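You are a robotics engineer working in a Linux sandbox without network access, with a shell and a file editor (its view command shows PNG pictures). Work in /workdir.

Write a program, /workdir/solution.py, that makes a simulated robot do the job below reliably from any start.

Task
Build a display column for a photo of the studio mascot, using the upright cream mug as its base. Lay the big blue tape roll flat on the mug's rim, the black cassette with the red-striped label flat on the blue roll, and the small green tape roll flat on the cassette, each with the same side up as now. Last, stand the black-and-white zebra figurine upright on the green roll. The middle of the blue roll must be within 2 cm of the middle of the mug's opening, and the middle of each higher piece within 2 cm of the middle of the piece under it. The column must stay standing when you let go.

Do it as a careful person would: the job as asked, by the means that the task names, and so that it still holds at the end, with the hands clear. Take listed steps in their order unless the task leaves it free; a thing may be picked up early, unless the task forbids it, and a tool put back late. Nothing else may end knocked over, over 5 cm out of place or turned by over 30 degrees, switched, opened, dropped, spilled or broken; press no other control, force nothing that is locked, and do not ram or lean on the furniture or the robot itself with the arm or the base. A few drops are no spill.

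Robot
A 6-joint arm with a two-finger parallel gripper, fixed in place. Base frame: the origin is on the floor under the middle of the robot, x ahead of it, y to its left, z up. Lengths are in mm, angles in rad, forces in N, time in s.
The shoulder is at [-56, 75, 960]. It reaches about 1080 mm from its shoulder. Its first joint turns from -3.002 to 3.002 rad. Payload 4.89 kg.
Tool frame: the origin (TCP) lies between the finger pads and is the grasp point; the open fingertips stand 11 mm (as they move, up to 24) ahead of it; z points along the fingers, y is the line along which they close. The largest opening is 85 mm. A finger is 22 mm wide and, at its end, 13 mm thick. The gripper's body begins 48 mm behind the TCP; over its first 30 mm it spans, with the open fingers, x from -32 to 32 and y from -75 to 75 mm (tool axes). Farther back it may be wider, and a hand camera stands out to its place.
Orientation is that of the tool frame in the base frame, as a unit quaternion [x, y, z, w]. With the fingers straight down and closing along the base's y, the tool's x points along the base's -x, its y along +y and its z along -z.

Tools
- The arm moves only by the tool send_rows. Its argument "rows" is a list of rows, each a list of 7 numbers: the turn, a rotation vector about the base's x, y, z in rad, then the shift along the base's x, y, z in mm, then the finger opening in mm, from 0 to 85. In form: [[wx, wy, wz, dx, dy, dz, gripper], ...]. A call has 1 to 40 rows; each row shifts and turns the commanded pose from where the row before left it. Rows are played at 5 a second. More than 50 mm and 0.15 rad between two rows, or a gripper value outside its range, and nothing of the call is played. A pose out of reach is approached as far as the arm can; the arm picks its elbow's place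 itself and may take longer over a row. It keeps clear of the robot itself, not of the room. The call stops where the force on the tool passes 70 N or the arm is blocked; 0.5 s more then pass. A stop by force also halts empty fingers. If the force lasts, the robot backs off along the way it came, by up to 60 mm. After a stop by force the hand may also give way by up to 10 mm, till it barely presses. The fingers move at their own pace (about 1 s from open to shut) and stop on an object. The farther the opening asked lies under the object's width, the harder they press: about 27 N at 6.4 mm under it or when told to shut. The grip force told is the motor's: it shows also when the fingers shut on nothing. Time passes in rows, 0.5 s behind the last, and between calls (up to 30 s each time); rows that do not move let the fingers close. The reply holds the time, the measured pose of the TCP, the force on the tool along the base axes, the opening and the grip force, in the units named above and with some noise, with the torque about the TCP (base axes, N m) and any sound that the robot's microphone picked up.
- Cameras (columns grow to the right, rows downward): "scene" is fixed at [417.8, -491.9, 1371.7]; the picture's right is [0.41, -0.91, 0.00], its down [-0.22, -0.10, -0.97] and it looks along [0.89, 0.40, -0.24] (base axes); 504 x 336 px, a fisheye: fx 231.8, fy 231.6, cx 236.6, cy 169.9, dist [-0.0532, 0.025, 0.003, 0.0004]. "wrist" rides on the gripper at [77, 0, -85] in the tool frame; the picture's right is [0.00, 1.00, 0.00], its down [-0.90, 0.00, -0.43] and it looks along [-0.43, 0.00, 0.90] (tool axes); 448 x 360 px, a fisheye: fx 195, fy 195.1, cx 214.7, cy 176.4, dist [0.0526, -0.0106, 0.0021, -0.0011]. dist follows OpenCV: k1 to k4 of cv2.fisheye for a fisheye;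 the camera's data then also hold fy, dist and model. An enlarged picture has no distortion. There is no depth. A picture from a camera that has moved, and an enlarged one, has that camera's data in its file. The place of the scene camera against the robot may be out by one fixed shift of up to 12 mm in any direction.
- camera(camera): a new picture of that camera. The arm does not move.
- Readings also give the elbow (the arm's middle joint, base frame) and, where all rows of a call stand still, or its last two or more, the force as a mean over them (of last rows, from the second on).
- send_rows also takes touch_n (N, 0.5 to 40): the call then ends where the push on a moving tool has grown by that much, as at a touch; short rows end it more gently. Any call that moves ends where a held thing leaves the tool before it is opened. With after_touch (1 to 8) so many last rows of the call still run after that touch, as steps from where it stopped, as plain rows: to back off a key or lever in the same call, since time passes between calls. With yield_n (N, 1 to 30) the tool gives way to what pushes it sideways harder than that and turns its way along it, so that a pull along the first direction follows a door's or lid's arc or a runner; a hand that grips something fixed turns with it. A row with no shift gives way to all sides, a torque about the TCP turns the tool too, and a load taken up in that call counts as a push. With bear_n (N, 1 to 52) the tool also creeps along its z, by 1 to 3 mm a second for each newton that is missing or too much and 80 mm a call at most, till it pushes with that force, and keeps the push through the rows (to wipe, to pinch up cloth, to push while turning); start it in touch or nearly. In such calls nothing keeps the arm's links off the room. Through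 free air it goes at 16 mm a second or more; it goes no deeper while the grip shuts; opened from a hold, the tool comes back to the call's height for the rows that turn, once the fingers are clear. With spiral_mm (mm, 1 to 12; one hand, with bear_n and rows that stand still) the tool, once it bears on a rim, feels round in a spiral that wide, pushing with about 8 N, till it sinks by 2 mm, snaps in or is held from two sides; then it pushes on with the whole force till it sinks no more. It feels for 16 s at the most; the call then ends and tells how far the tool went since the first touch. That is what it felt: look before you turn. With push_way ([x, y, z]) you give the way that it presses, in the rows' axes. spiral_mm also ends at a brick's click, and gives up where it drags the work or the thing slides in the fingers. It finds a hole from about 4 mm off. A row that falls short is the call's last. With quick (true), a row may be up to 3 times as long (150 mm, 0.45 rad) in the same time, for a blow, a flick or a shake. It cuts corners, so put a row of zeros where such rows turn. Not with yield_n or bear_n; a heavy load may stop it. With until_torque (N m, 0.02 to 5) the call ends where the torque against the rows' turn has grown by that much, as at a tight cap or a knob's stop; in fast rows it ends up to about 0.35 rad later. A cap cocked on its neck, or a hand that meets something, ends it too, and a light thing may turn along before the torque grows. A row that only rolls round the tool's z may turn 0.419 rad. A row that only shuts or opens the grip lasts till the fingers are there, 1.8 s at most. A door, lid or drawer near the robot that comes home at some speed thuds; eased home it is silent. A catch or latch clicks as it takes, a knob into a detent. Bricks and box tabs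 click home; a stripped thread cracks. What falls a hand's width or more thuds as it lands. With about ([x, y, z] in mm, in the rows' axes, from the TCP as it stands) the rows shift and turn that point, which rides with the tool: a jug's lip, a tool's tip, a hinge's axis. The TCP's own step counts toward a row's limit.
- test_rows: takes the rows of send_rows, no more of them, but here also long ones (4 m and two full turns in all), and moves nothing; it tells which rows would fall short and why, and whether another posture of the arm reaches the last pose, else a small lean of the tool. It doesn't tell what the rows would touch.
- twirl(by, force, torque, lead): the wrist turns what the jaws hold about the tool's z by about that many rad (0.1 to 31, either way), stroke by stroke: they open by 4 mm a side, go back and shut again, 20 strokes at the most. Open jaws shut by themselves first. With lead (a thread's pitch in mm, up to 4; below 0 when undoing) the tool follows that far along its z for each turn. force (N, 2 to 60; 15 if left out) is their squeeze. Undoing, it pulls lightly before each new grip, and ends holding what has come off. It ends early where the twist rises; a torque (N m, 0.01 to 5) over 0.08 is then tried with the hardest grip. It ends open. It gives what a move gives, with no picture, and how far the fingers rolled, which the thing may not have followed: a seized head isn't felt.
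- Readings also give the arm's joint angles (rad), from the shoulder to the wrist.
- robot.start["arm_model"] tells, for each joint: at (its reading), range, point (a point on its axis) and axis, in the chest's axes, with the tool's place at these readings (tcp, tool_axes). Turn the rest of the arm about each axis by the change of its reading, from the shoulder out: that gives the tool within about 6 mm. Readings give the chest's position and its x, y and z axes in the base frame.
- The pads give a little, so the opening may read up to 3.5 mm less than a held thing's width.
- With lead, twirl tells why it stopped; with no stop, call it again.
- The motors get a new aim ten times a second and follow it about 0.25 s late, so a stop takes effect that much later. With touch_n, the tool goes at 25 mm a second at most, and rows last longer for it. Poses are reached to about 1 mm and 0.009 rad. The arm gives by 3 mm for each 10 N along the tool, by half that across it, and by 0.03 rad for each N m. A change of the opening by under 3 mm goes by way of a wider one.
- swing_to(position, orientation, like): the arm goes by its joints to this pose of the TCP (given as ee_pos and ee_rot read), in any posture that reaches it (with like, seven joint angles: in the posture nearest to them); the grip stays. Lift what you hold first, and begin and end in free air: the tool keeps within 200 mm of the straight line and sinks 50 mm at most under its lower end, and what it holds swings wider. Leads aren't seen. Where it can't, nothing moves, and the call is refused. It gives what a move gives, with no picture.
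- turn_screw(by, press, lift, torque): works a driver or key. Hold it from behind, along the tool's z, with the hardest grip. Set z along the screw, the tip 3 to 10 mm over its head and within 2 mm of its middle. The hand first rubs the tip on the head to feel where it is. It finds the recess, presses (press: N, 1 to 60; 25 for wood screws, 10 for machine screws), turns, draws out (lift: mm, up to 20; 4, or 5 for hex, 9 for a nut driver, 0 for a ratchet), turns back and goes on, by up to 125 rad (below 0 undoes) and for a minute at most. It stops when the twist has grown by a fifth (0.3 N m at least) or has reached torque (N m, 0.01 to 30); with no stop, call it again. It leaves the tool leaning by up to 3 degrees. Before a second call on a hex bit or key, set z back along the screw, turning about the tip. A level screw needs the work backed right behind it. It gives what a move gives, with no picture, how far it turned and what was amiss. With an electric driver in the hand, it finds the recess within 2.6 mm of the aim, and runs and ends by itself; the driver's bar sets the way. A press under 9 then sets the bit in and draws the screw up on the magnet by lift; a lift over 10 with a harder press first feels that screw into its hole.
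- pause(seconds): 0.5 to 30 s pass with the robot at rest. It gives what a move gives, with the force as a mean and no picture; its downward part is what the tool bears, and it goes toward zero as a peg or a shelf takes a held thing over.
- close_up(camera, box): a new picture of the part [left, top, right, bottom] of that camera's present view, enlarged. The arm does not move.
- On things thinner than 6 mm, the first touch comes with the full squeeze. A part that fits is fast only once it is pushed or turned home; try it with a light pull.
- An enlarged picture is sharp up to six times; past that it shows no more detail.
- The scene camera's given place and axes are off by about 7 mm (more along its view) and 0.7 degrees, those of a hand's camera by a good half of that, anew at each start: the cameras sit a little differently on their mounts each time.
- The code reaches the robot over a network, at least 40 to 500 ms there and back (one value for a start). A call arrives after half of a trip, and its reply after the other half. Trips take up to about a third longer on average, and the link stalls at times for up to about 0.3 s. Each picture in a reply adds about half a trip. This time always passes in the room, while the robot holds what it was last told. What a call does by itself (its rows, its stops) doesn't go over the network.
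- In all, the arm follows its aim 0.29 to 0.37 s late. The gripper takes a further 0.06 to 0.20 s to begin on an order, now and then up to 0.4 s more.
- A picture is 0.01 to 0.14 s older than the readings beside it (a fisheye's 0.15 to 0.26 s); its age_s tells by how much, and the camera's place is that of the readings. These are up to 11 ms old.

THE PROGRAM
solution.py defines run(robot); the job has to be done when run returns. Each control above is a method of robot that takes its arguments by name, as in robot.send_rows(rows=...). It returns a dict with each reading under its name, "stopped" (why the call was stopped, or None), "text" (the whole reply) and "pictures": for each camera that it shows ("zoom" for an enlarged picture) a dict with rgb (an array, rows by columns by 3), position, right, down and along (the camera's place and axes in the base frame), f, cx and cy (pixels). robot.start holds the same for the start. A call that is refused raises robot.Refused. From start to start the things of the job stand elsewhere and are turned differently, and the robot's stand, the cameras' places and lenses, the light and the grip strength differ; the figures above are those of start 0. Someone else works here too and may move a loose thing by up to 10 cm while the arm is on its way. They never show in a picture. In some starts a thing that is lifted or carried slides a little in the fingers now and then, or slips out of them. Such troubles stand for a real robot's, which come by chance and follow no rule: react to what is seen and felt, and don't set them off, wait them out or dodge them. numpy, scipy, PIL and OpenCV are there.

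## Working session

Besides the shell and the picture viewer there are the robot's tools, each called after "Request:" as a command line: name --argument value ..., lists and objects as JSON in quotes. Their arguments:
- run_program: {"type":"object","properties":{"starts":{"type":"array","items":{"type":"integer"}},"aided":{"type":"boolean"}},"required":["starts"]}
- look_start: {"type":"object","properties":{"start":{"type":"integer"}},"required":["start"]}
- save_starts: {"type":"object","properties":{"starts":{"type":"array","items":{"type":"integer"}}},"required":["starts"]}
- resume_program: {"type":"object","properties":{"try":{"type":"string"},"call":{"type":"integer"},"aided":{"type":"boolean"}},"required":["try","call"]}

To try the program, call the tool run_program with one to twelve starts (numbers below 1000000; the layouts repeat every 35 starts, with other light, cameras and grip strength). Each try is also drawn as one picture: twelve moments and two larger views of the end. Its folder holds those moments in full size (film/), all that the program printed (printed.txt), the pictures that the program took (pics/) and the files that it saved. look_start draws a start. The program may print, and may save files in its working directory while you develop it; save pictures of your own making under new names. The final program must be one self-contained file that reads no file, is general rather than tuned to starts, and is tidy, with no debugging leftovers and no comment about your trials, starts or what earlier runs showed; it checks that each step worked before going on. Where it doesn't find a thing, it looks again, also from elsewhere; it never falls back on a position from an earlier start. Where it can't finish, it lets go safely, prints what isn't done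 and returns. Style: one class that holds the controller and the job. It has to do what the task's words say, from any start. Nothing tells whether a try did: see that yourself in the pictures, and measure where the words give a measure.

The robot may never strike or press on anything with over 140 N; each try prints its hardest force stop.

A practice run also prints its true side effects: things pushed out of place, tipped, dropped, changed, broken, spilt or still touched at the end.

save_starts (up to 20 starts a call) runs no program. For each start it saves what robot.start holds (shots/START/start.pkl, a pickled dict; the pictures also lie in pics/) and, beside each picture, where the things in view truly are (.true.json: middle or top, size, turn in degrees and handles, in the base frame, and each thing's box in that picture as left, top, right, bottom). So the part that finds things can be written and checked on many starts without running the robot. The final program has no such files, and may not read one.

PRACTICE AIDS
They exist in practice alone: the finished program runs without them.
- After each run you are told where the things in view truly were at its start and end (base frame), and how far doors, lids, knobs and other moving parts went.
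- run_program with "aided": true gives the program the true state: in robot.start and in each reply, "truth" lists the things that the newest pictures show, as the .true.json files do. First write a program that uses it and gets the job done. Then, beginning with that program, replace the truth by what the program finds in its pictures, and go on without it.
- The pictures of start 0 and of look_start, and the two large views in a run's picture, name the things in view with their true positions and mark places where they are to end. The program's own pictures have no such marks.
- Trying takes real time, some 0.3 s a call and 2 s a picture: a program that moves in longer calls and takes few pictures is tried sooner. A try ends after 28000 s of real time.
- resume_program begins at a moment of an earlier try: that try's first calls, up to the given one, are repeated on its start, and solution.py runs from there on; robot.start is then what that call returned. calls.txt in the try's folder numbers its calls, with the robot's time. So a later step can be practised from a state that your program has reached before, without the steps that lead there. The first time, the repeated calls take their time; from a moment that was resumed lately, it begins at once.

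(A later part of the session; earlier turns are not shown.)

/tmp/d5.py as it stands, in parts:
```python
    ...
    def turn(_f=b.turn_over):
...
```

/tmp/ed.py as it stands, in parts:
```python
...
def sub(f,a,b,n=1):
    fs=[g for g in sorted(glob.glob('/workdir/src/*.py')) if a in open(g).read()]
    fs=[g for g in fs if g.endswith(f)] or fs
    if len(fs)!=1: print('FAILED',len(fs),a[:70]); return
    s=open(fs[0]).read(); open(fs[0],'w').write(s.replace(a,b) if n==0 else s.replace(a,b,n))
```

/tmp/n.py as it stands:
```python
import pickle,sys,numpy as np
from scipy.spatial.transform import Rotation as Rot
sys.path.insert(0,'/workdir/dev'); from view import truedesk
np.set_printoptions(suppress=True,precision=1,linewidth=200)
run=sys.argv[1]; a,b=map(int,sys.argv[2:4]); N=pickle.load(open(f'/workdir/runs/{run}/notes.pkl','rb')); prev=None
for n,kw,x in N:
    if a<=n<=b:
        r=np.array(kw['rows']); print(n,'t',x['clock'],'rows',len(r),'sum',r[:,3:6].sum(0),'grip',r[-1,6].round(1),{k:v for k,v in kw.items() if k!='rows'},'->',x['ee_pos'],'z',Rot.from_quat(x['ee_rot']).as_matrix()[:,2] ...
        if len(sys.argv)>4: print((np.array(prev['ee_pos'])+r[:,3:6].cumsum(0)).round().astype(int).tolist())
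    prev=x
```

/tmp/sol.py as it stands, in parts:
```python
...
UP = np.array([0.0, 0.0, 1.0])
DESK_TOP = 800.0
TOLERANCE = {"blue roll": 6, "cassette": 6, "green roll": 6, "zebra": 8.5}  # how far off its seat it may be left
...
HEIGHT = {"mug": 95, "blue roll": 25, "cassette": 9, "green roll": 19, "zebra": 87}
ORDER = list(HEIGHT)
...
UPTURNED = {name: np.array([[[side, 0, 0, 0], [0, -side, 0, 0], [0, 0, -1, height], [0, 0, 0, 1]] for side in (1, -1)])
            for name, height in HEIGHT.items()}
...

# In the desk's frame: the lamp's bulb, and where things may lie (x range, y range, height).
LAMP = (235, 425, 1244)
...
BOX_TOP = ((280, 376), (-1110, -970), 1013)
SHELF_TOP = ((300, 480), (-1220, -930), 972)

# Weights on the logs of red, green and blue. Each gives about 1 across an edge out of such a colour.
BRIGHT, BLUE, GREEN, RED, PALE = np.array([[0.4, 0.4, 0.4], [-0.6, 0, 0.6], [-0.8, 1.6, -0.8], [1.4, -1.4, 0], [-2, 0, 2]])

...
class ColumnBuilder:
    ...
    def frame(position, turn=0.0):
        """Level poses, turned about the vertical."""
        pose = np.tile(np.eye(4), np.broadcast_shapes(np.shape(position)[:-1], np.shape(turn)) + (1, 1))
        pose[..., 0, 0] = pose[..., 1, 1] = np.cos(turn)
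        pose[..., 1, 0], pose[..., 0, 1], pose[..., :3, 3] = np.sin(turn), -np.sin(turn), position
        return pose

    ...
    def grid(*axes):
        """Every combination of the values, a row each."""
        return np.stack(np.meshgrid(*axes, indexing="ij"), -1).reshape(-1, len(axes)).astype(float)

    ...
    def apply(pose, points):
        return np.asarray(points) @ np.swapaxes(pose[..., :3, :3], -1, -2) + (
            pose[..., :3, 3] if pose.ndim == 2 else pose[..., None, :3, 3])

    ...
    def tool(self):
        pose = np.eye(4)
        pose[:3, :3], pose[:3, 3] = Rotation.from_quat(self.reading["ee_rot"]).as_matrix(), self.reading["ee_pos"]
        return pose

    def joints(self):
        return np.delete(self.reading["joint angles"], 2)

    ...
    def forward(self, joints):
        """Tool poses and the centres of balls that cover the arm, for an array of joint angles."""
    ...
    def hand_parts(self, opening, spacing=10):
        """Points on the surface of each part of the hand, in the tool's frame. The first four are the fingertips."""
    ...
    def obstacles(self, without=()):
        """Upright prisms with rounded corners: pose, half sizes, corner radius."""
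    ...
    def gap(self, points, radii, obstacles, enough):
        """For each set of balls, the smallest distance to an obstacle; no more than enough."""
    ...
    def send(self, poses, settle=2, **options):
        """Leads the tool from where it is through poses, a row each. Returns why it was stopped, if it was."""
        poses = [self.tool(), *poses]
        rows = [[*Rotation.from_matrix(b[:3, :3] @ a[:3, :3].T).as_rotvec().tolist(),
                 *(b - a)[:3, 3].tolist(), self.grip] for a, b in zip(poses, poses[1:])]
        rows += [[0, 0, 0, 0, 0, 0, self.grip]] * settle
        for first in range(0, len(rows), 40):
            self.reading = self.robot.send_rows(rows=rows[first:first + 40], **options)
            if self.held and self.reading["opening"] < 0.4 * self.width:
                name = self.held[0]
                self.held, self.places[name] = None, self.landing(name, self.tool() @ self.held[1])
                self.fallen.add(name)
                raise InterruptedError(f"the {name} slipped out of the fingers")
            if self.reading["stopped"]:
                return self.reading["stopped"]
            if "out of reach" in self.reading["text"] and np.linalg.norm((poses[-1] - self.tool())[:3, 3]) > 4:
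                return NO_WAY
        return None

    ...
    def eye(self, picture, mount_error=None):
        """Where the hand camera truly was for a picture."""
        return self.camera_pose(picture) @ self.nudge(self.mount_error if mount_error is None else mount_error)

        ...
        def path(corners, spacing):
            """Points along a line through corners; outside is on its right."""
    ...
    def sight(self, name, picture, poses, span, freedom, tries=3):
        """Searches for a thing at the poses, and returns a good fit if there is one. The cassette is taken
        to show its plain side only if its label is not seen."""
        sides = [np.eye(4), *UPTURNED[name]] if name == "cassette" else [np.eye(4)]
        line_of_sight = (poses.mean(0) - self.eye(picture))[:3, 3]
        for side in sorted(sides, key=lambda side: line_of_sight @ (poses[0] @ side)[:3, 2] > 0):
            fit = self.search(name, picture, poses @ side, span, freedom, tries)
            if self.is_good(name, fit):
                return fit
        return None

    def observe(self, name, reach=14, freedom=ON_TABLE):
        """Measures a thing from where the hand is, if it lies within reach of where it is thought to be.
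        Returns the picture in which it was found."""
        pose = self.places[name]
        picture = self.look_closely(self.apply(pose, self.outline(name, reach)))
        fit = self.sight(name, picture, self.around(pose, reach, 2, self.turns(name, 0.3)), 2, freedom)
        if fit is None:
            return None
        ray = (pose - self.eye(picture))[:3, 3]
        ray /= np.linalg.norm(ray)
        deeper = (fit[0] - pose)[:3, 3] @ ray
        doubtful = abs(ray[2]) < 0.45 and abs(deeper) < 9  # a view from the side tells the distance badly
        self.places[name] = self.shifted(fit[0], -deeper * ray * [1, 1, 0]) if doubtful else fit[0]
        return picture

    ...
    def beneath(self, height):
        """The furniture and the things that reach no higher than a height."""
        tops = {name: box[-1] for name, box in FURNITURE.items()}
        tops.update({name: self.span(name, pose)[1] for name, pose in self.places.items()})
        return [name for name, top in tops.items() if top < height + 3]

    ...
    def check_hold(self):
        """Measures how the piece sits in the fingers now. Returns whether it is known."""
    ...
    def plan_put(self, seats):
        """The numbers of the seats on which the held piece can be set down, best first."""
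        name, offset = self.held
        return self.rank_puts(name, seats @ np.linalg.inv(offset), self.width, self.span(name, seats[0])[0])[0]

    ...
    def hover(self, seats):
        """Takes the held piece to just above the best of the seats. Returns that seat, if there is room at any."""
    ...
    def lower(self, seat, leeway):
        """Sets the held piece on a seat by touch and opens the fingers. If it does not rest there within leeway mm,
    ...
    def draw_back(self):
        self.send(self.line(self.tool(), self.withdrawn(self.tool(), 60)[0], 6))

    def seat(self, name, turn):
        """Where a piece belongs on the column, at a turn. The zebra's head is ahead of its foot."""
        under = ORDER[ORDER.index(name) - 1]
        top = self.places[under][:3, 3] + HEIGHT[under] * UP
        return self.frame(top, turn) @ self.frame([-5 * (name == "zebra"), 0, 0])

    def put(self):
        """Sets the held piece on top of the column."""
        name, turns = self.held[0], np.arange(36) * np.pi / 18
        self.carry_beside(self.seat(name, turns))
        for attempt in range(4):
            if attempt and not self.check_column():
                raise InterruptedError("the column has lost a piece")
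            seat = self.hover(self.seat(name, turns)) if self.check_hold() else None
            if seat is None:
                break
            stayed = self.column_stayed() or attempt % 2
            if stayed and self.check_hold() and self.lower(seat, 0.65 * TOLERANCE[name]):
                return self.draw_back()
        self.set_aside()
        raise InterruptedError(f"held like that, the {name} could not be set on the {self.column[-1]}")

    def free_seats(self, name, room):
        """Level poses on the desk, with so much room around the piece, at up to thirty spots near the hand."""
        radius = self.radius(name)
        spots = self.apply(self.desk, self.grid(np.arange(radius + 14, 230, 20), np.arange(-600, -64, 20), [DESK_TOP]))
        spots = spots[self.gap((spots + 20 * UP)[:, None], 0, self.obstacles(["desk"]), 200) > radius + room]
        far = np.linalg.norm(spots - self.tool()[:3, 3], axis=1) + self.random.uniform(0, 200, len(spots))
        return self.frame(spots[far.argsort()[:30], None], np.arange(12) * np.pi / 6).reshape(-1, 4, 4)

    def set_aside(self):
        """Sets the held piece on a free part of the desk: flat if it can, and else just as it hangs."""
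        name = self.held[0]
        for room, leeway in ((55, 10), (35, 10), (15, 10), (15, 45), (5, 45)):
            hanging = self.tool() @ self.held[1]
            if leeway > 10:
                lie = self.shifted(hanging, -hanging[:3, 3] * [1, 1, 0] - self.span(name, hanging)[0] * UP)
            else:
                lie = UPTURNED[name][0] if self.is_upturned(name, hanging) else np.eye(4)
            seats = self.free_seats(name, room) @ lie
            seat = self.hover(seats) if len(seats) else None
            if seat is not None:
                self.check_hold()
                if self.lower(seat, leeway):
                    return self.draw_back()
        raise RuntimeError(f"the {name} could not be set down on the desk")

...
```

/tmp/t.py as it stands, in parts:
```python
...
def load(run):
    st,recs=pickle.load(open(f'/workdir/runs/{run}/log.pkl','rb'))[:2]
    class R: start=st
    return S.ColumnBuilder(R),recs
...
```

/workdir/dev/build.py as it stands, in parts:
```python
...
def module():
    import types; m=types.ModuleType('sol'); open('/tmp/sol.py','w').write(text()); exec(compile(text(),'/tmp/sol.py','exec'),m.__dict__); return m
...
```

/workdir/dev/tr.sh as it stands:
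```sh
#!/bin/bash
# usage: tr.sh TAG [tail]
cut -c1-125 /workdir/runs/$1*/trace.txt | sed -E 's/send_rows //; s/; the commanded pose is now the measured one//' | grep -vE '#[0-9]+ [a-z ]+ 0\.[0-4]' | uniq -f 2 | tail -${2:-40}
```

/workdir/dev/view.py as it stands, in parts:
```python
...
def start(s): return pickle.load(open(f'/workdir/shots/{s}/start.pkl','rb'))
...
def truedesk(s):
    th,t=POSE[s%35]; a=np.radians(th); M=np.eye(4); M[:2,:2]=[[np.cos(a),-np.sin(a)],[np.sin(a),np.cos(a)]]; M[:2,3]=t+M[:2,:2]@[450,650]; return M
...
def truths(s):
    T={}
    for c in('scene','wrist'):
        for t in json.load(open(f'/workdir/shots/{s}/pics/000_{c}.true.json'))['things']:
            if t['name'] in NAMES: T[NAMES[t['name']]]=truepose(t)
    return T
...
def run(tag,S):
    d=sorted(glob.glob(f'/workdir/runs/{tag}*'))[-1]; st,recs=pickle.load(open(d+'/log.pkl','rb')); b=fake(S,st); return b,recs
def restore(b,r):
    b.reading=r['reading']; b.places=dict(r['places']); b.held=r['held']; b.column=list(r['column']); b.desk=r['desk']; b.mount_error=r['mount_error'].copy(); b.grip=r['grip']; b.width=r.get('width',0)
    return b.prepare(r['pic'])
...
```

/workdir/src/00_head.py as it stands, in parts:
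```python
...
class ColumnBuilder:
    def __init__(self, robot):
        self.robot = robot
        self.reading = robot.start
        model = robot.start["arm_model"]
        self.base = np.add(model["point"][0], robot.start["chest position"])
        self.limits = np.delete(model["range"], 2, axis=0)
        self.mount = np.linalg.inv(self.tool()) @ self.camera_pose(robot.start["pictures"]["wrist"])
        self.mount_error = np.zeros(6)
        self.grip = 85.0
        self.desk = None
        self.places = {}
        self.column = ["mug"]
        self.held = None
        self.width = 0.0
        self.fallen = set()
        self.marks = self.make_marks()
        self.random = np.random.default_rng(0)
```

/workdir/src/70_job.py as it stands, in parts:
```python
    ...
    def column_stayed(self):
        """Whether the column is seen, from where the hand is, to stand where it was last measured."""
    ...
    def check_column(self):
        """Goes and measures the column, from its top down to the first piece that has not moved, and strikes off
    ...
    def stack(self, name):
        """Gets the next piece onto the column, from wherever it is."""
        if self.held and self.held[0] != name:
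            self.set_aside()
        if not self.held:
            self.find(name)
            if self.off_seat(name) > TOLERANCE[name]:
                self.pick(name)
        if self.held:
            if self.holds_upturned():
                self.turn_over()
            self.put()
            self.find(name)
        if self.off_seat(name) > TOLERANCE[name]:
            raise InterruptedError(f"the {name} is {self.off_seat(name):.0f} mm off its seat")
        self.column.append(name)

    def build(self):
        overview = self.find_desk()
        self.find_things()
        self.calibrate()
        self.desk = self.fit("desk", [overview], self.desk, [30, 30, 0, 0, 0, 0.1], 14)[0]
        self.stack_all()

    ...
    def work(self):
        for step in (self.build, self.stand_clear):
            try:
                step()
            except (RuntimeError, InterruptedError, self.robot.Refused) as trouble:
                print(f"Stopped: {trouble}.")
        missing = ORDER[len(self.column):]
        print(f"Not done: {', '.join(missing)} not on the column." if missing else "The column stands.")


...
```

```bash
cd /workdir/dev; cat view.py show.py v.py fin.py res.sh x_res.py; cat build.py
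```

```text
import numpy as np, pickle, cv2, sys
from scipy.spatial.transform import Rotation as Rot
sys.path.insert(0,'/workdir/dev')
from explib import proj
def load(run): return pickle.load(open(f'/workdir/runs/{run}/log.pkl','rb'))
def rect(c,O,U,V,ur,vr,s=2.5,grid=20):
    u=np.arange(ur[0],ur[1],1/s); v=np.arange(vr[0],vr[1],1/s)
    uu,vv=np.meshgrid(u,v); P=np.array(O,float)+uu[...,None]*np.array(U,float)+vv[...,None]*np.array(V,float)
    q=proj(c,P).astype(np.float32)
    im=cv2.remap(c['rgb'][...,::-1].copy(),q[...,0],q[...,1],cv2.INTER_CUBIC)
    if grid:
        ov=im.copy()
        for a in range(int(np.ceil(ur[0]/grid))*grid,int(ur[1]),grid):
            X=int((a-ur[0])*s); cv2.line(ov,(X,0),(X,im.shape[0]),(0,255,0),1)
        for a in range(int(np.ceil(vr[0]/grid))*grid,int(vr[1]),grid):
            Y=int((a-vr[0])*s); cv2.line(ov,(0,Y),(im.shape[1],Y),(0,255,0),1)
        im=cv2.addWeighted(im,0.75,ov,0.25,0)
        for a in range(int(np.ceil(ur[0]/grid/2))*grid*2,int(ur[1]),grid*2): cv2.putText(im,str(a),(int((a-ur[0])*s),12),0,0.4,(0,255,255),1)
        for a in range(int(np.ceil(vr[0]/grid/2))*grid*2,int(vr[1]),grid*2): cv2.putText(im,str(a),(0,int((a-vr[0])*s)),0,0.4,(0,255,255),1)
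    return im
def gam(im,g=0.6): return (255*(im/255.)**g).astype(np.uint8)
def sheet(ims,n,path):
    H=max(i.shape[0] for i in ims); W=max(i.shape[1] for i in ims)
    ims=[np.pad(i,((0,H-i.shape[0]),(0,W-i.shape[1]),(0,0))) for i in ims]
    while len(ims)%n: ims.append(np.zeros_like(ims[0]))
    cv2.imwrite(path,np.vstack([np.hstack(ims[i:i+n]) for i in range(0,len(ims),n)]))
def rays(c,uv):
    uv=np.atleast_2d(np.array(uv,float)); x=(uv[:,0]-c['cx'])/c['f']; y=(uv[:,1]-c['cy'])/c.get('fy',c['f'])
    if c.get('model')=='fisheye':
        t=np.hypot(x,y); th=t.copy(); k=c['dist']
        for i in range(10): th=t/(1+k[0]*th**2+k[1]*th**4+k[2]*th**6+k[3]*th**8)
        d=np.c_[np.sin(th)*x/t,np.sin(th)*y/t,np.cos(th)]
    else: d=np.c_[x,y,np.ones(len(x))]
    d=d@np.array([c['right'],c['down'],c['along']]); return d/np.linalg.norm(d,axis=1)[:,None]
POSE=pickle.load(open('/workdir/pose.pkl','rb'))
def todesk(c,s):
    th,t=POSE[s]; R=Rot.from_euler('z',-th,degrees=True).as_matrix(); c=dict(c)
    c['position']=R@(c['position']-np.r_[t,0])
    for k in('right','down','along'): c[k]=R@c[k]
    return c
def start(s): return pickle.load(open(f'/workdir/shots/{s}/start.pkl','rb'))
def tri(obs):
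    A=np.zeros((3,3));b=np.zeros(3)
    for c,uv in obs:
        d=rays(c,uv)[0]; M=np.eye(3)-np.outer(d,d); A+=M; b+=M@c['position']
    P=np.linalg.solve(A,b); return np.round(P),[round(float(np.linalg.norm(proj(c,P)-uv)),1) for c,uv in obs]
import types
def fake(S,st):
    return S.ColumnBuilder(types.SimpleNamespace(start=st))
def truedesk(s):
    th,t=POSE[s%35]; a=np.radians(th); M=np.eye(4); M[:2,:2]=[[np.cos(a),-np.sin(a)],[np.sin(a),np.cos(a)]]; M[:2,3]=t+M[:2,:2]@[450,650]; return M
import json
NAMES={'mug':'mug','masking tape':'blue roll','cassette':'cassette','insulating tape':'green roll','zebra figurine':'zebra'}
def truepose(t):
    n=NAMES[t['name']]; a=np.radians(t['yaw']); p=np.array(t['centre'],float); p[2]=t['foot_top_z'][0]
    if n=='mug': p[:2]-=19*np.array([np.cos(a),np.sin(a)])
    if n=='zebra': a+=np.pi; p[:2]-=12.5*np.array([np.cos(a),np.sin(a)])
    M=np.eye(4); M[:2,:2]=[[np.cos(a),-np.sin(a)],[np.sin(a),np.cos(a)]]; M[:3,3]=p; return M
def truths(s):
    T={}
    for c in('scene','wrist'):
        for t in json.load(open(f'/workdir/shots/{s}/pics/000_{c}.true.json'))['things']:
            if t['name'] in NAMES: T[NAMES[t['name']]]=truepose(t)
    return T
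def draw(b,name,pic,pose,reach=3,im=None,k=1):
    im=cv2.resize(pic['rgb'][...,::-1].copy(),None,fx=k,fy=k,interpolation=cv2.INTER_CUBIC) if im is None else im
    m=b.marks[name][b.showing(b.marks[name],pic,pose)]
    P=lambda u:tuple(int(round(x)) for x in (np.clip(u,-999,3000)+.5)*k-.5)
    for u in b.project(pic,b.apply(pose,m[:,0])): cv2.circle(im,P(u),1,(0,0,255),-1)
    if reach:
        for u in b.lens(pic,b.trace(name,pic,pose,reach)[1]): cv2.circle(im,P(u),1,(0,255,0),-1)
    return im
import glob
def run(tag,S):
    d=sorted(glob.glob(f'/workdir/runs/{tag}*'))[-1]; st,recs=pickle.load(open(d+'/log.pkl','rb')); b=fake(S,st); return b,recs
def restore(b,r):
    b.reading=r['reading']; b.places=dict(r['places']); b.held=r['held']; b.column=list(r['column']); b.desk=r['desk']; b.mount_error=r['mount_error'].copy(); b.grip=r['grip']; b.width=r.get('width',0)
    return b.prepare(r['pic'])
def rect2(b,p,pose,z,R,s=5,grid=10):
    e=b.eye(p); c=dict(p,position=e[:3,3],right=e[:3,0],down=e[:3,1],along=e[:3,2])
    return rect(c,b.apply(pose,[0,0,z]),pose[:3,0],-pose[:3,1],(-R[0],R[0]),(-R[1],R[1]),s=s,grid=grid)
import sys; sys.path.insert(0,'/workdir/dev')
from view import *; import build
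S=build.module(); np.set_printoptions(suppress=True,precision=1)
ims=[]
for a in sys.argv[1:]:
    tag,ks=a.split(':'); b,recs=run(tag,S)
    for k in map(int,ks.split(',')):
        r=recs[k]; p=restore(b,r); im=gam(p['rgb'][...,::-1].copy(),0.8)
        for n,f in r['fits'][-4:]:
            if f[0] is not None: im=draw(b,n,p,f[0],0,im)
        cv2.putText(im,f'{tag} #{k}',(2,12),0,0.45,(0,255,255),1); ims.append(im)
sheet(ims,3,'/tmp/o.png')
import sys,pickle,numpy as np,cv2
out=[]
for a in sys.argv[1:]:
    run,ks=a.split(':'); recs=pickle.load(open(f'/workdir/runs/{run}/log.pkl','rb'))[1]
    for k in ks.split(','):
        im=cv2.resize(recs[int(k)]['pic']['rgb'][...,::-1].copy(),(660,660),interpolation=cv2.INTER_CUBIC); cv2.putText(im,f'{run} {k}',(5,20),0,.6,(0,255,255),2); out.append(im)
while len(out)%2: out.append(out[0]*0)
cv2.imwrite('/tmp/o.png',np.vstack([np.hstack(out[i:i+2]) for i in range(0,len(out),2)]))
"""Final true state of aided dev runs: tilt of each piece and the offsets between the middles."""
import sys,glob,pickle,numpy as np
sys.path.insert(0,'/workdir/dev')
from view import *
for tag in sys.argv[1:]:
  for d in sorted(glob.glob(f'/workdir/runs/{tag}*')):
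    T=pickle.load(open(d+'/log.pkl','rb'))[1][-1]['truth']; O=['mug','blue roll','cassette','green roll','zebra']
    P=[truepose(T['mug'])[:2,3]]+[np.array(T[n]['centre'][:2]) for n in O[1:] if n in T]
    L=open(d+'/trace.txt').read()
    print(d.split('/')[-1],'tilts',[T[n]['tilt'] for n in O if n in T],'off',[round(float(np.linalg.norm(a-b)),1) for a,b in zip(P,P[1:])],'NOTstayed',L.count('NOT stayed'),'NOTOK',L.count('NOT OK'),'unseen',L.count('hold not seen'),'sides',' '.join(l.split()[-4]+'/'+l.split()[-1] for l in L.split('\n') if ' side ' in l))
#!/bin/bash
# usage: res.sh RUN REC
cd /workdir/dev
cat > x_res.py <<X
RESUME=('$1',$2)
def _main(spy,b):
    b.build=b.stack_all; b.work()
X
python3 build.py x_log.py x_res.py
python3 -c "
import pickle; r=pickle.load(open('/workdir/runs/$1/log.pkl','rb'))[1][$2]; print('call',r['call'],r['column'],r['held'] and r['held'][0])"
RESUME=('027_start7',42)
def _main(spy,b):
    b.build=b.stack_all; b.work()
import glob,sys
def text(): return ''.join(open(f).read() for f in sorted(glob.glob('/workdir/src/*.py')))
def module():
    import types; m=types.ModuleType('sol'); open('/tmp/sol.py','w').write(text()); exec(compile(text(),'/tmp/sol.py','exec'),m.__dict__); return m
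if __name__=='__main__':
    open('/workdir/solution.py','w').write(text()+''.join('\n'+open(f).read() for f in sys.argv[1:]))
```

```bash
cd /workdir/dev; ./tr.sh 040_start75 400 | grep -n -E "stack green|lower|NOT|touch|hover|held|set_aside|ok " | head -70; python3 /tmp/n.py 040_start75 116 130
```

```text
36:39 98  held 19.4 tilt 0.3 [-0.2, 0.5, 1.7, 2.1, 1.6, 1.7]
40:41 102 hover
43:44 109  NOT stayed
48:47 123 hover
51:49 129  NOT stayed
53:50 129 lower
54:54 138   touch [803.5, -137.4, 923.3] [0.5, 0.3, 0.3] [0.06, 0.01, 0.0]
56:58 144  ok [0.4, 0.2, 0.4] 33.4
66:76 186  held 64.1 tilt 11.3 [0.0, 1.0, 0.7, 1.5, 1.7, 2.4]
70:78 190 hover
75:82 200 lower
76:86 210   touch [841.0, -144.6, 942.9] [0.7, 0.5, -0.2] [0.02, 0.01, 0.02]
78:90 216  ok [1.0, -0.3, -0.1] 77.9
81:93 221 stack green roll
92:116 293  held 62.0 tilt 17.2 [-0.1, 0.8, 1.2, 2.3, 1.7, 0.6]
96:118 296 hover
100:122 301 lower
101:124 305   touch [845.6, -150.5, 958.2] [-0.1, 0.0, 0.0] [0.01, 0.03, 0.0]
103:126 307  NOT OK [-1.5, 1.3, -0.9] 62.0
108:129 313 hover
112:132 318 lower
113:134 322   touch [845.4, -151.3, 958.1] [-0.8, -0.5, -0.8] [-0.01, -0.03, -0.02]
115:136 325  NOT OK [0.0, 1.1, 0.1] 62.0
120:139 329 hover
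124:142 334 lower
125:144 339   touch [846.5, -150.9, 958.5] [-0.2, 0.0, -1.0] [0.04, -0.01, 0.02]
127:146 341  NOT OK [-0.7, 0.7, -0.9] 62.0
132:149 345 hover
136:152 350 lower
137:154 354   touch [847.3, -151.0, 957.4] [-0.9, 0.7, 0.1] [0.01, 0.03, 0.0]
139:156 356  NOT OK [-0.6, 0.0, -1.1] 62.0
140:156 356 set_aside
141:156 356 hover
143:158 361 lower
144:162 369   touch [880.6, 67.9, 822.9] [0.3, 0.2, 0.6] [0.01, -0.01, -0.03]
146:166 374  ok [0.3, 0.0, -0.1] 76.0
152:171 387 stack green roll
159:187 422  held 61.0 tilt 17.1 [-0.0, 0.8, 1.2, 2.3, 1.7, 0.4]
163:189 425 hover
167:193 430 lower
168:195 434   touch [845.1, -149.6, 960.5] [-0.6, 0.9, -0.4] [-0.02, 0.0, 0.02]
170:197 436  NOT OK [0.0, -0.2, -0.6] 61.0
175:200 440 hover
179:203 446 lower
180:205 450   touch [846.6, -149.6, 959.2] [-0.4, -0.1, -0.6] [0.02, 0.04, 0.02]
182:207 452  NOT OK [0.8, 0.1, -0.6] 61.0
187:210 456 hover
191:213 460 lower
192:215 464   touch [845.9, -151.2, 959.5] [0.0, 0.3, 0.2] [0.02, -0.01, 0.02]
194:217 467  NOT OK [-0.5, 0.9, 0.2] 61.0
199:220 471 hover
203:223 476 lower
204:225 480   touch [847.2, -152.2, 959.1] [0.5, 0.6, -0.3] [0.02, 0.01, -0.02]
206:227 483  NOT OK [-1.5, 2.0, -0.7] 61.0
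207:227 483 set_aside
208:227 483 hover
210:229 488 lower
211:232 495   touch [868.2, 24.5, 823.4] [0.5, -0.1, 1.0] [-0.03, -0.02, -0.02]
213:236 500  ok [0.2, 0.6, -0.2] 75.7
219:241 511 stack green roll
226:257 547  held 61.4 tilt 17.2 [-0.1, 0.8, 1.3, 2.3, 1.7, 0.4]
230:259 550 hover
234:263 555 lower
235:265 559   touch [844.4, -150.0, 958.6] [0.1, 1.2, -0.5] [-0.02, -0.01, 0.01]
237:267 561  NOT OK [0.0, 0.1, -1.0] 61.4
242:270 565 hover
246:273 570 lower
247:275 574   touch [845.5, -150.6, 956.1] [-0.1, 0.1, -0.5] [-0.02, 0.02, -0.02]
249:277 576  NOT OK [-1.2, 2.0, 0.0] 61.4
255:280 581 hover
117 t 295.6 rows 5 sum [-34.6 -25.1   0. ] grip 0.0 {} -> [839.9, -3.6, 877.8] z [0.19, -0.22, -0.96] op 62.0 F [-0.3, -0.6, -0.2] [0.01, 0.02, -0.02]
119 t 298.3 rows 6 sum [ 0.   0.  99.4] grip 0.0 {} -> [838.5, -4.5, 977.2] z [0.19, -0.22, -0.96] op 62.0 F [0.0, 0.1, 0.6] [0.02, 0.01, -0.01]
120 t 300.7 rows 7 sum [   0.7 -139.6  -12. ] grip 0.0 {} -> [841.4, -144.2, 966.0] z [0.15, -0.25, -0.96] op 62.0 F [0.2, -0.1, -0.5] [0.0, 0.0, 0.01]
123 t 303.1 rows 3 sum [-1.6 -0.5 -1.3] grip 0.0 {} -> [839.2, -144.3, 964.9] z [0.13, -0.25, -0.96] op 62.0 F [-0.2, -0.2, 0.0] [0.02, -0.01, -0.02]
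124 t 305.0 rows 7 sum [  9.1  -8.9 -10.2] grip 0.0 {'touch_n': 3} -> [845.6, -150.5, 958.2] z [0.13, -0.25, -0.96] op 62.0 F [-0.1, 0.0, 0.0] [0.01, 0.03, 0.0]
126 t 307.3 rows 5 sum [ 0.  0. 14.] grip 0.0 {} -> [844.9, -150.9, 971.7] z [0.14, -0.25, -0.96] op 62.0 F [-1.5, 1.3, -0.9] [0.05, 0.01, 0.0]
127 t 312.7 rows 8 sum [ 29.5 -59.6 102.5] grip 0.0 {} -> [874.2, -210.0, 1076.0] z [0.11, -0.24, -0.96] op 62.0 F [0.6, 0.6, -1.2] [0.02, -0.01, 0.0]
130 t 318.0 rows 9 sum [ -34.5   65.2 -111. ] grip 0.0 {} -> [840.7, -145.1, 963.8] z [0.13, -0.23, -0.96] op 62.0 F [-0.4, -1.1, 0.4] [0.02, 0.02, 0.01]
```

```bash
cd /workdir/dev; cat > /tmp/p75.py <<'E'
import sys; sys.path.insert(0,'/workdir/dev')
from view import *; import build
S=build.module(); np.set_printoptions(suppress=True,precision=1,linewidth=200)
b,recs=run('040_start75',S)
for k,r in enumerate(recs):
    if r['call'] in (305,306,322,323,339,340,434,435):
        restore(b,r); print(k,r['call'],r['reading']['ee_pos'],r['reading']['joint angles'])
        poses,balls,radii=b.forward(b.joints()[None])
        D=truedesk(75)
        for i,p in enumerate(b.hand_parts(62,5)):
            P=b.apply(b.tool(),p)
            g=[(round(float(b.gap(P[None],0,[o],100)[0]),1),n) for n,o in zip(list(S.FURNITURE)+['x']*9,b.obstacles())]
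            if min(g)[0]<25: print('  part',i,sorted(g)[:2])
        for i,(c,ra) in enumerate(zip(balls[0],radii)):
            g=[(round(float(b.gap(c[None,None],ra,[o],100)[0]),1),n) for n,o in zip(list(S.FURNITURE)+['x']*9,b.obstacles())]
            if min(g)[0]<30: print('  ball',i,sorted(g)[:2],b.apply(np.linalg.inv(b.desk),c))
        print(' tool in desk',(np.linalg.inv(b.desk)@b.tool())[:3].round(2).tolist())
        print(' held', (b.tool()@b.held[1])[:3].round(2).tolist(), {n:(t['centre'],t['foot_top_z'],t['tilt']) for n,t in r['truth'].items()})
E
python3 /tmp/p75.py | head -40; ls /workdir/runs/040_start75 /workdir/runs/040_start75/film; grep -n -E "^(30[3-7])\b" /workdir/runs/040_start75/calls.txt | cut -c1-300
```

```text
/workdir/runs/040_start75:
calls.txt
film
film.png
log.pkl
notes.pkl
pics
printed.txt
solution.py
trace.txt

/workdir/runs/040_start75/film:
00_0s.png
01_29s.png
02_58s.png
03_93s.png
04_130s.png
05_166s.png
06_212s.png
07_273s.png
08_341s.png
09_448s.png
10_555s.png
11_689s.png
303:303 635.9 s send_rows
304:304 637.3 s send_rows
305:305 638.8 s send_rows
306:306 640.2 s send_rows
307:307 642.0 s send_rows
```

```bash
cd /workdir/dev; sed -i 's/(305,306,322,323,339,340,434,435)/(125,135,196)/' /tmp/p75.py; python3 /tmp/p75.py | head -40; python3 - <<'E'
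import pickle
N=pickle.load(open('/workdir/runs/040_start75/notes.pkl','rb'))
for n,kw,x in N:
    if n==124: print(x['text']); print(x['stopped'])
E
```

```text
45 125 [845.6, -150.5, 958.2] [-0.297, 0.7, 0.0, 1.168, 2.073, 1.77, 0.737]
  part 0 [(8.3, 'x'), (12.1, 'shelf')]
  part 1 [(8.7, 'x'), (17.7, 'x')]
  part 2 [(10.8, 'shelf'), (14.8, 'x')]
  part 3 [(14.4, 'x'), (22.5, 'x')]
  part 4 [(16.6, 'shelf'), (45.4, 'x')]
  part 6 [(19.4, 'shelf'), (51.5, 'x')]
  part 8 [(14.0, 'shelf'), (41.2, 'x')]
 tool in desk [[-0.92, 0.27, 0.27, 254.69], [0.26, 0.96, -0.08, -359.2], [-0.28, -0.01, -0.96, 958.2]]
 held [[0.34, 0.94, 0.0, 846.05], [-0.94, 0.34, -0.0, -151.68], [-0.0, -0.0, 1.0, 936.53]] {'blue roll': ([847.0, -153.0, 907.0], [895.0, 920.0], 0), 'mug': ([833.0, -139.0, 847.0], [800.0, 895.0], 0), 'cassette': ([849.0, -154.0, 924.0], [920.0, 929.0], 0), 'green roll': ([846.0, -152.0, 946.0], [935.0, 956.0], 1), 'zebra': ([402.0, -706.0, 1056.0], [1013.0, 1100.0], 0)}
50 135 [845.4, -151.3, 958.1] [-0.305, 0.705, 0.0, 1.154, 2.049, 1.749, 0.737]
  part 0 [(8.6, 'x'), (12.0, 'shelf')]
  part 1 [(8.5, 'x'), (17.5, 'x')]
  part 2 [(10.6, 'shelf'), (14.9, 'x')]
  part 3 [(14.4, 'x'), (22.3, 'x')]
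  part 4 [(15.8, 'shelf'), (46.0, 'x')]
  part 6 [(18.6, 'shelf'), (51.5, 'x')]
  part 8 [(13.1, 'shelf'), (42.0, 'x')]
 tool in desk [[-0.93, 0.27, 0.25, 255.11], [0.26, 0.96, -0.07, -359.91], [-0.26, 0.0, -0.97, 958.1]]
 held [[0.34, 0.94, -0.0, 845.77], [-0.94, 0.34, -0.0, -151.93], [0.0, 0.0, 1.0, 936.18]] {'blue roll': ([847.0, -153.0, 907.0], [895.0, 920.0], 0), 'mug': ([833.0, -139.0, 847.0], [800.0, 895.0], 0), 'cassette': ([849.0, -154.0, 924.0], [920.0, 929.0], 0), 'green roll': ([846.0, -152.0, 945.0], [934.0, 956.0], 2), 'zebra': ([402.0, -706.0, 1056.0], [1013.0, 1100.0], 0)}
72 196 [845.1, -149.6, 960.5] [-0.311, 0.677, 0.0, 1.213, 2.133, 1.724, 0.538]
  part 0 [(10.7, 'x'), (18.7, 'shelf')]
  part 1 [(10.9, 'x'), (19.9, 'x')]
  part 2 [(16.8, 'x'), (18.5, 'shelf')]
  part 3 [(17.0, 'x'), (24.7, 'x')]
  part 8 [(22.3, 'shelf'), (43.6, 'x')]
 tool in desk [[-0.96, 0.08, 0.28, 253.7], [0.08, 1.0, -0.03, -358.91], [-0.29, -0.0, -0.96, 960.5]]
 held [[0.35, 0.94, -0.0, 845.71], [-0.94, 0.35, -0.0, -151.3], [-0.0, 0.0, 1.0, 937.8]] {'blue roll': ([847.0, -153.0, 907.0], [895.0, 920.0], 0), 'mug': ([833.0, -139.0, 847.0], [800.0, 895.0], 0), 'cassette': ([849.0, -154.0, 924.0], [920.0, 929.0], 0), 'green roll': ([846.0, -151.0, 947.0], [935.0, 959.0], 4), 'zebra': ([402.0, -706.0, 1056.0], [1013.0, 1100.0], 0)}
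clock: 305.0
ee_pos: [845.6, -150.5, 958.2]
ee_rot: [0.498, 0.855, -0.075, 0.122]
wrist_force: [-0.1, 0.0, 0.0]
ft_torque: [0.01, 0.03, 0.0]
opening: 62.0
gripper_force: 20.7
joint angles: [-0.297, 0.7, 0.0, 1.168, 2.073, 1.77, 0.737]
elbow: [324.0, -71.7, 1283.8]
joints allow a turn about the tool's z of: [2.269, -3.665]
chest position: [-0.1, -0.1, 960.1]
chest axes: [[1.0, 0.0, 0.0], [0.0, 1.0, 0.0], [0.0, 0.0, 1.0]]
stopped in row 5: the force on the tool changed by as much as was asked; the commanded pose now lies on the row's line, as far along as the tool got
stopped in row 5: the force on the tool changed by as much as was asked; the commanded pose now lies on the row's line, as far along as the tool got
```

```bash
cd /workdir/dev; python3 - <<'E'
import cv2,numpy as np,pickle
recs=pickle.load(open('/workdir/runs/040_start75/log.pkl','rb'))[1]
ims=[cv2.resize(recs[k]['pic']['rgb'][...,::-1],(450,450)) for k in (43,44,45)]
f=[cv2.imread('/workdir/runs/040_start75/film/%s.png'%n) for n in('08_341s','09_448s')]
print(f[0].shape)
f=[cv2.resize(x,(675,int(675*x.shape[0]/x.shape[1]))) for x in f]
cv2.imwrite('/tmp/o.png',np.vstack([np.hstack(ims),np.hstack(f)]))
E
```

```text
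(400, 640, 3)
```

View /tmp/o.png

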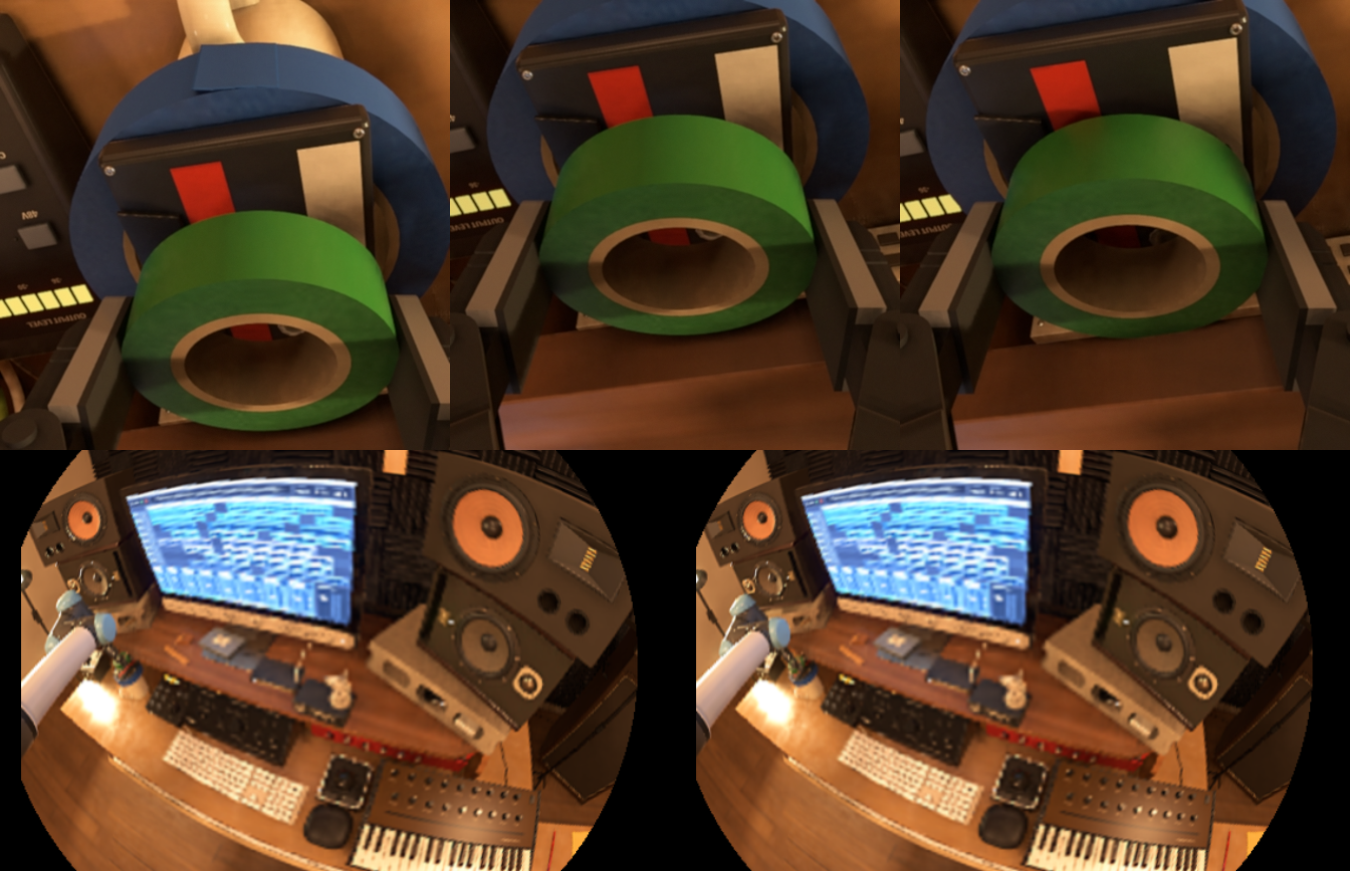

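```bash
cd /workdir/dev; grep -n "stack zebra" /workdir/runs/040_start73/trace.txt | head -1; awk '/stack zebra/{f=1} f' /workdir/runs/040_start73/trace.txt | cut -c1-130 | head -60; cat /workdir/runs/040_start73/printed.txt | cut -c1-200; python3 - <<'E'
import sys; sys.path.insert(0,'/workdir/dev')
from view import *
print([ (s,int((np.linalg.inv(truedesk(s))@truths(s)['mug'])[0,3])) for s in range(35) if 'mug' in truths(s)])
E
```

```text
129:140 347 stack zebra
140 347 stack zebra
140 347 survey
142 353   #54 zebra 0.88 113 err [0.9, 2.0, 0.0] tilt 0.0/0
142 353 locate zebra
144 358   #55 zebra 0.94 79 err [1.2, -0.2, 0.0] tilt 0.0/0
144 358 pick zebra
147 379   #56 zebra 0.93 111 err [2.5, -1.6, 0.0] tilt 0.0/0
150 386   #57 zebra 0.92 84 err [3.4, -2.1, 0.0] tilt 0.0/0
155 396   #58 zebra 0.95 62 err [0.6, 0.6, -0.6] tilt 1.2/0
155 396  held 44.5 tilt 64.4 [-1.5, 0.5, 1.7, 3.2, 0.9, -0.4]
155 396 put
155 396 carry_beside
156 396   #59 zebra 0.94 61 err [0.2, 0.9, -0.7] tilt 1.5/0
156 396 hover
157 405 column_stayed
158 405   #60 green roll 0.8 32 err [6.3, 1.0, 0.0] tilt 0.0/0
159 405   #61 zebra 0.43 24 err [-12.2, -0.3, 25.8] tilt 0.8/23
159 405   #61 zebra 0.52 32 err [-25.9, -0.7, 15.4] tilt 15.0/23
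159 405   #61 zebra 0.47 28 err [-28.6, -1.2, 14.7] tilt 14.7/23
159 405   #61 zebra 0.99 82 err [-15.3, 5.0, 9.8] tilt 23.1/23
159 405   #61 zebra 0.99 82 err [-16.2, 4.8, 9.7] tilt 23.3/23
159 405 lower
159 405  NOT OK [0.1, -0.4, -0.7] 41.3
159 405 check_column
159 405 locate green roll
161 414   #62 green roll 0.85 34 err [8.8, -6.0, 0.0] tilt 0.0/0
161 414 locate cassette
163 417   #63 cassette 0.56 15 err [3.2, 3.4, 0.0] tilt 0.0/0
163 417   #63 cassette 0.61 17 err [3.0, -0.9, 9.0] tilt 180.0/0
163 417   #63 cassette 0.61 17 err [3.0, -1.1, 9.0] tilt 180.0/0
164 417   #64 cassette 0.54 7 err [-75.1, -46.4, -111.0] tilt 180.0/0
164 417   #64 cassette 0.69 9 err [-75.1, -46.0, -111.0] tilt 180.0/0
165 417   #65 cassette 0.58 21 err [-52.7, 37.9, 0.0] tilt 0.0/0
165 417   #65 cassette 0.59 22 err [-53.4, 38.1, 9.0] tilt 180.0/0
165 417   #65 cassette 0.57 21 err [-53.1, 38.0, 9.0] tilt 180.0/0
167 430   #66 cassette 0.59 17 err [14.5, 5.7, 0.0] tilt 0.0/0
167 430   #66 cassette 0.55 16 err [14.5, 6.1, 9.0] tilt 180.0/0
167 430   #66 cassette 0.62 18 err [14.5, 7.5, 9.0] tilt 180.0/0
169 430   #68 cassette 0.53 18 err [-39.6, -4.8, 0.0] tilt 0.0/0
171 448   #69 cassette 0.68 19 err [2.1, 6.7, 0.0] tilt 0.0/0
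171 448   #69 cassette 0.83 24 err [1.9, 5.1, 9.0] tilt 180.0/0
171 448 locate blue roll
173 451   #70 blue roll 1.0 25 err [2.3, 3.8, 0.0] tilt 0.0/0
173 451 check_column
173 451 locate blue roll
175 454   #71 blue roll 1.0 26 err [2.2, 3.9, 0.0] tilt 0.0/0
175 454 stack cassette
175 454 set_aside
175 454 hover
175 454 hover
175 454 hover
175 454 hover
175 454 hover
175 454 stand_clear
175 454 set_aside
175 454 hover
175 454 hover
175 454 hover
175 454 hover
175 454 hover
Trying again: the cassette slipped out of the fingers.
Trying again: the column has lost a piece.
Stopped: the zebra could not be set down on the desk.
Stopped: the zebra could not be set down on the desk.
Not done: cassette, green roll, zebra not on the column.
[(0, 112), (1, 53), (2, 112), (3, 41), (4, 55), (5, 255), (6, 122), (7, 66), (8, 74), (9, 73), (10, 97), (11, 90), (12, 112), (13, 81), (14, 93), (15, 101), (16, 124), (17, 115), (18, 102), (19, 82), (20, 89), (21, 128), (22, 114), (23, 241), (24, 102), (25, 79), (26, 79), (27, 68), (28, 72), (29, 77), (30, 122), (31, 101), (32, 110), (33, 83), (34, 91)]
```

```bash
cd /workdir/dev; grep -h "!! send_rows" /workdir/runs/0[34]*/trace.txt | sed -E 's/^[0-9]+ [0-9]+ !! send_rows //; s/\[.*//; s/row [0-9]+/row N/' | sort | uniq -c | sort -rn | head; cat ed.py
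```

```text
     18 stopped in row N: the held thing left the tool; the commanded pose is now the measured one 
     13 None 
import glob
def sub(f,a,b,n=1):
    fs=[g for g in sorted(glob.glob('/workdir/src/*.py')) if a in open(g).read()]
    fs=[g for g in fs if g.endswith(f)] or fs
    if len(fs)!=1: print('FAILED',len(fs),a[:70]); return
    s=open(fs[0]).read(); open(fs[0],'w').write(s.replace(a,b) if n==0 else s.replace(a,b,n))
```

```bash
cd /workdir/dev; grep -h -A1 "left the tool" /workdir/runs/0[34]*/trace.txt | sed -E 's/stopped in row [0-9]+: the held thing left the tool; the commanded pose is now the measured one//' | cut -c1-110 | grep -v '^--' | head -40
python3 - <<'E'
from ed import sub
sub('', '''            if self.held and self.reading["opening"] < 0.4 * self.width:
''','''            if self.held and (self.reading["opening"] < 0.4 * self.width or "left the tool" in self.reading["text"]):
''')
sub('', '''        """Where a piece belongs on the column, at a turn. The zebra's head is ahead of its foot."""
        under = ORDER[ORDER.index(name) - 1]
        top = self.places[under][:3, 3] + HEIGHT[under] * UP
        return self.frame(top, turn) @ self.frame([-5 * (name == "zebra"), 0, 0])
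''','''        """Where a piece belongs on the column, at a turn. Close to the shelf, the column steps away from it a little.
        The zebra's head is ahead of its foot."""
        under = ORDER[ORDER.index(name) - 1]
        top = self.places[under][:3, 3] + HEIGHT[under] * UP
        if name in ("cassette", "green roll"):
            top -= np.clip(self.apply(np.linalg.inv(self.desk), top)[0] - 245, 0, 5) * self.desk[:3, 0]
        return self.frame(top, turn) @ self.frame([-5 * (name == "zebra"), 0, 0])
''')
sub('', '''        for attempt in range(4):
            if attempt and not self.check_column():
                raise InterruptedError("the column has lost a piece")
            seat = self.hover(self.seat(name, turns)) if self.check_hold() else None
            if seat is None:
                break
            stayed = self.column_stayed() or attempt % 2
            if stayed and self.check_hold() and self.lower(seat, 0.65 * TOLERANCE[name]):
                return self.draw_back()
        self.set_aside()
''','''        just_measured = False
        for _ in range(4):
            seat = self.hover(self.seat(name, turns)) if self.check_hold() else None
            if seat is None:
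                break
            stayed = self.column_stayed() or just_measured
            if not self.check_hold() or not len(self.plan_put(seat[None])):
                continue
            if stayed and self.lower(seat, 0.65 * TOLERANCE[name]):
                return self.draw_back()
            if not self.check_column():
                raise InterruptedError("the column has lost a piece")
            just_measured = not just_measured
        self.set_aside()
''')
sub('', '''        to show its plain side only if its label is not seen."""
        sides = [np.eye(4), *UPTURNED[name]] if name == "cassette" else [np.eye(4)]
''','''        to show its plain side only if it has fallen and its label is not seen."""
        sides = [np.eye(4), *UPTURNED[name]] if name == "cassette" and name in self.fallen else [np.eye(4)]
''')
sub('', '''        self.column.append(name)
''','''        self.column.append(name)
        self.fallen.discard(name)
''')
sub('', '''abs(ray[2]) < 0.45 and abs(deeper) < 9 ''','''abs(ray[2]) < 0.45 and abs(deeper * ray[2]) < 3.8 ''')
sub('', '''    def free_seats(self, name, room):
        """Level poses on the desk, with so much room around the piece, at up to thirty spots near the hand."""
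        radius = self.radius(name)
        spots = self.apply(self.desk, self.grid(np.arange(radius + 14, 230, 20), np.arange(-600, -64, 20), [DESK_TOP]))
        spots = spots[self.gap((spots + 20 * UP)[:, None], 0, self.obstacles(["desk"]), 200) > radius + room]
''','''    def free_seats(self, name, room, area=DESK_FRONT):
        """Level poses on an area, with so much room around the piece, at up to thirty spots near the hand."""
        (front, back), ys, height = area
        radius, others = self.radius(name), self.obstacles(self.beneath(height))
        spots = self.apply(self.desk, self.grid(np.arange(front + radius, back, 20), np.arange(*ys, 20), [height]))
        spots = spots[self.gap((spots + 20 * UP)[:, None], 0, others, 200) > radius + room]
''')
sub('', '''        """Sets the held piece on a free part of the desk: flat if it can, and else just as it hangs."""
        name = self.held[0]
        for room, leeway in ((55, 10), (35, 10), (15, 10), (15, 45), (5, 45)):
''','''        """Sets the held piece on a free part of the desk, or the zebra back on its box: flat if it can,
        and else just as it hangs."""
        name = self.held[0]
        chances = [(DESK_FRONT, room, 10) for room in (55, 35, 15)] + [(BOX_MIDDLE, 5, 10)] * (name == "zebra")
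        for area, room, leeway in chances + [(DESK_FRONT, 15, 45), (DESK_FRONT, 5, 45)]:
''')
sub('', "seats = self.free_seats(name, room) @ lie","seats = self.free_seats(name, room, area) @ lie")
sub('', '''SHELF_TOP = ((300, 480), (-1220, -930), 972)
''','''SHELF_TOP = ((300, 480), (-1220, -930), 972)
DESK_FRONT = ((14, 230), (-600, -64), DESK_TOP)
BOX_MIDDLE = ((279, 335), (-1065, -1010), 1013)
''')
sub('', "# In the desk's frame: the lamp's bulb, and where things may lie (x range, y range, height).","# In the desk's frame: the lamp's bulb, where things may lie and where they may be put (x range, y range, height).")
import build; S=build.module(); from view import *
b,recs=run('040_start73',S); restore(b,recs[62]); print(b.radius('zebra'))
for area in (S.DESK_FRONT,S.BOX_MIDDLE):
    seats=b.free_seats('zebra',5,area); print(len(seats), len(b.plan_put(seats)))
E
```

```text
61 132 !! send_rows  [585.3, 318.9, 949.3] 0.1 [-0.2, -0.3, 0.0] []
61 132 check_column
144 375 !! send_rows  [299.5, -328.7, 976.0] 0.0 [-0.6, -0.2, 0.3] []
146 378   #53 cassette 0.64 48 err [0.3, 0.5, 0.0] tilt 0.0/0
202 476 !! send_rows  [605.1, -71.9, 977.4] 0.0 [0.1, -0.2, -1.0] []
204 479   #84 green roll 0.11 7 err [-27.1, 6.3, 0.0] tilt 0.0/0
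164 413 !! send_rows  [298.0, -328.1, 971.7] 0.0 [0.3, -0.3, 0.8] []
164 413 locate green roll
165 415 !! send_rows  [298.9, -328.0, 973.5] 0.0 [0.3, 0.3, -0.4] []
167 417   #66 green roll 0.16 10 err [-2.3, 30.2, 0.0] tilt 0.0/0
70 162 !! send_rows  [823.2, 120.6, 967.3] 25.1 [-0.6, 0.0, -0.6] []
70 162 locate cassette
68 146 !! send_rows  [339.5, -579.9, 851.9] 0.0 [0.3, -0.8, 0.6] []
68 146 locate cassette
114 315 !! send_rows  [307.3, -671.0, 875.7] 0.1 [0.3, -0.1, 0.1] []
114 315 locate green roll
39 117 !! send_rows  [709.2, -155.8, 990.9] 0.1 [-1.2, 0.5, 1.2] []
39 117 locate blue roll
109 267 !! send_rows  [823.7, 121.3, 875.3] 25.9 [-0.6, 0.8, 0.3] []
110 267   #48 cassette 0.24 16 err [1.6, -0.3, 53.1] tilt 3.7/0
214 555 !! send_rows  [533.2, -574.4, 1120.3] 0.0 [0.1, -0.7, -0.9] []
214 555 locate zebra
89 247 !! send_rows  [561.9, -126.1, 878.3] 0.1 [0.2, 0.1, -1.0] []
89 247 locate cassette
74 195 !! send_rows  [801.9, -21.0, 967.8] 15.6 [0.1, -0.8, -0.1] []
74 195 locate cassette
36 95 !! send_rows  [507.8, -293.7, 884.9] 0.0 [-0.1, -0.4, -0.1] []
36 95 locate blue roll
149 334 !! send_rows  [474.7, -282.5, 877.6] 0.0 [0.1, -0.7, -0.8] []
149 334 locate green roll
68 145 !! send_rows  [899.0, 39.3, 877.1] 0.0 [-1.6, -0.3, 0.1] []
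68 145 locate cassette
84 180 !! send_rows  [900.4, 37.5, 877.1] 0.0 [-0.1, -0.2, 0.5] []
84 180 locate cassette
78 178 !! send_rows  [569.0, 206.8, 876.1] 28.6 [0.0, -0.7, -0.2] []
78 178 check_column
47.96665373403803
360 0
36 3
```

```bash
cd /workdir/dev; python3 - <<'E'
from ed import sub
sub('', "except (RuntimeError, InterruptedError, self.robot.Refused) as trouble:", "except Exception as trouble:")
from view import *
np.set_printoptions(suppress=True,precision=0)
for s in (1,2,6,8,13,22,29,19,21):
    st=start(s); sh=np.add(st['arm_model']['point'][0],st['chest position']); D=truedesk(s)
    z=(D@[328,-1077,1013,1])[:3]; print(s,'dist',round(np.linalg.norm(z-sh)),'shoulder in desk',(np.linalg.inv(D)@[*sh,1])[:3], 'to box near end',round(np.linalg.norm((D@[327,-1000,1013,1])[:3]-sh)))
E
python3 build.py x_log.py
```

```text
1 dist 1269 shoulder in desk [-340.    0.  960.] to box near end 1203
2 dist 1175 shoulder in desk [-391. -149.  960.] to box near end 1114
6 dist 1289 shoulder in desk [-458.  -57.  960.] to box near end 1228
8 dist 1142 shoulder in desk [-558. -358.  960.] to box near end 1095
13 dist 1269 shoulder in desk [-341.    0.  960.] to box near end 1204
22 dist 1369 shoulder in desk [-459.   42.  960.] to box near end 1306
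29 dist 1308 shoulder in desk [-240.  100.  960.] to box near end 1239
19 dist 1096 shoulder in desk [-491. -350.  960.] to box near end 1046
21 dist 1104 shoulder in desk [-341. -200.  960.] to box near end 1044
```

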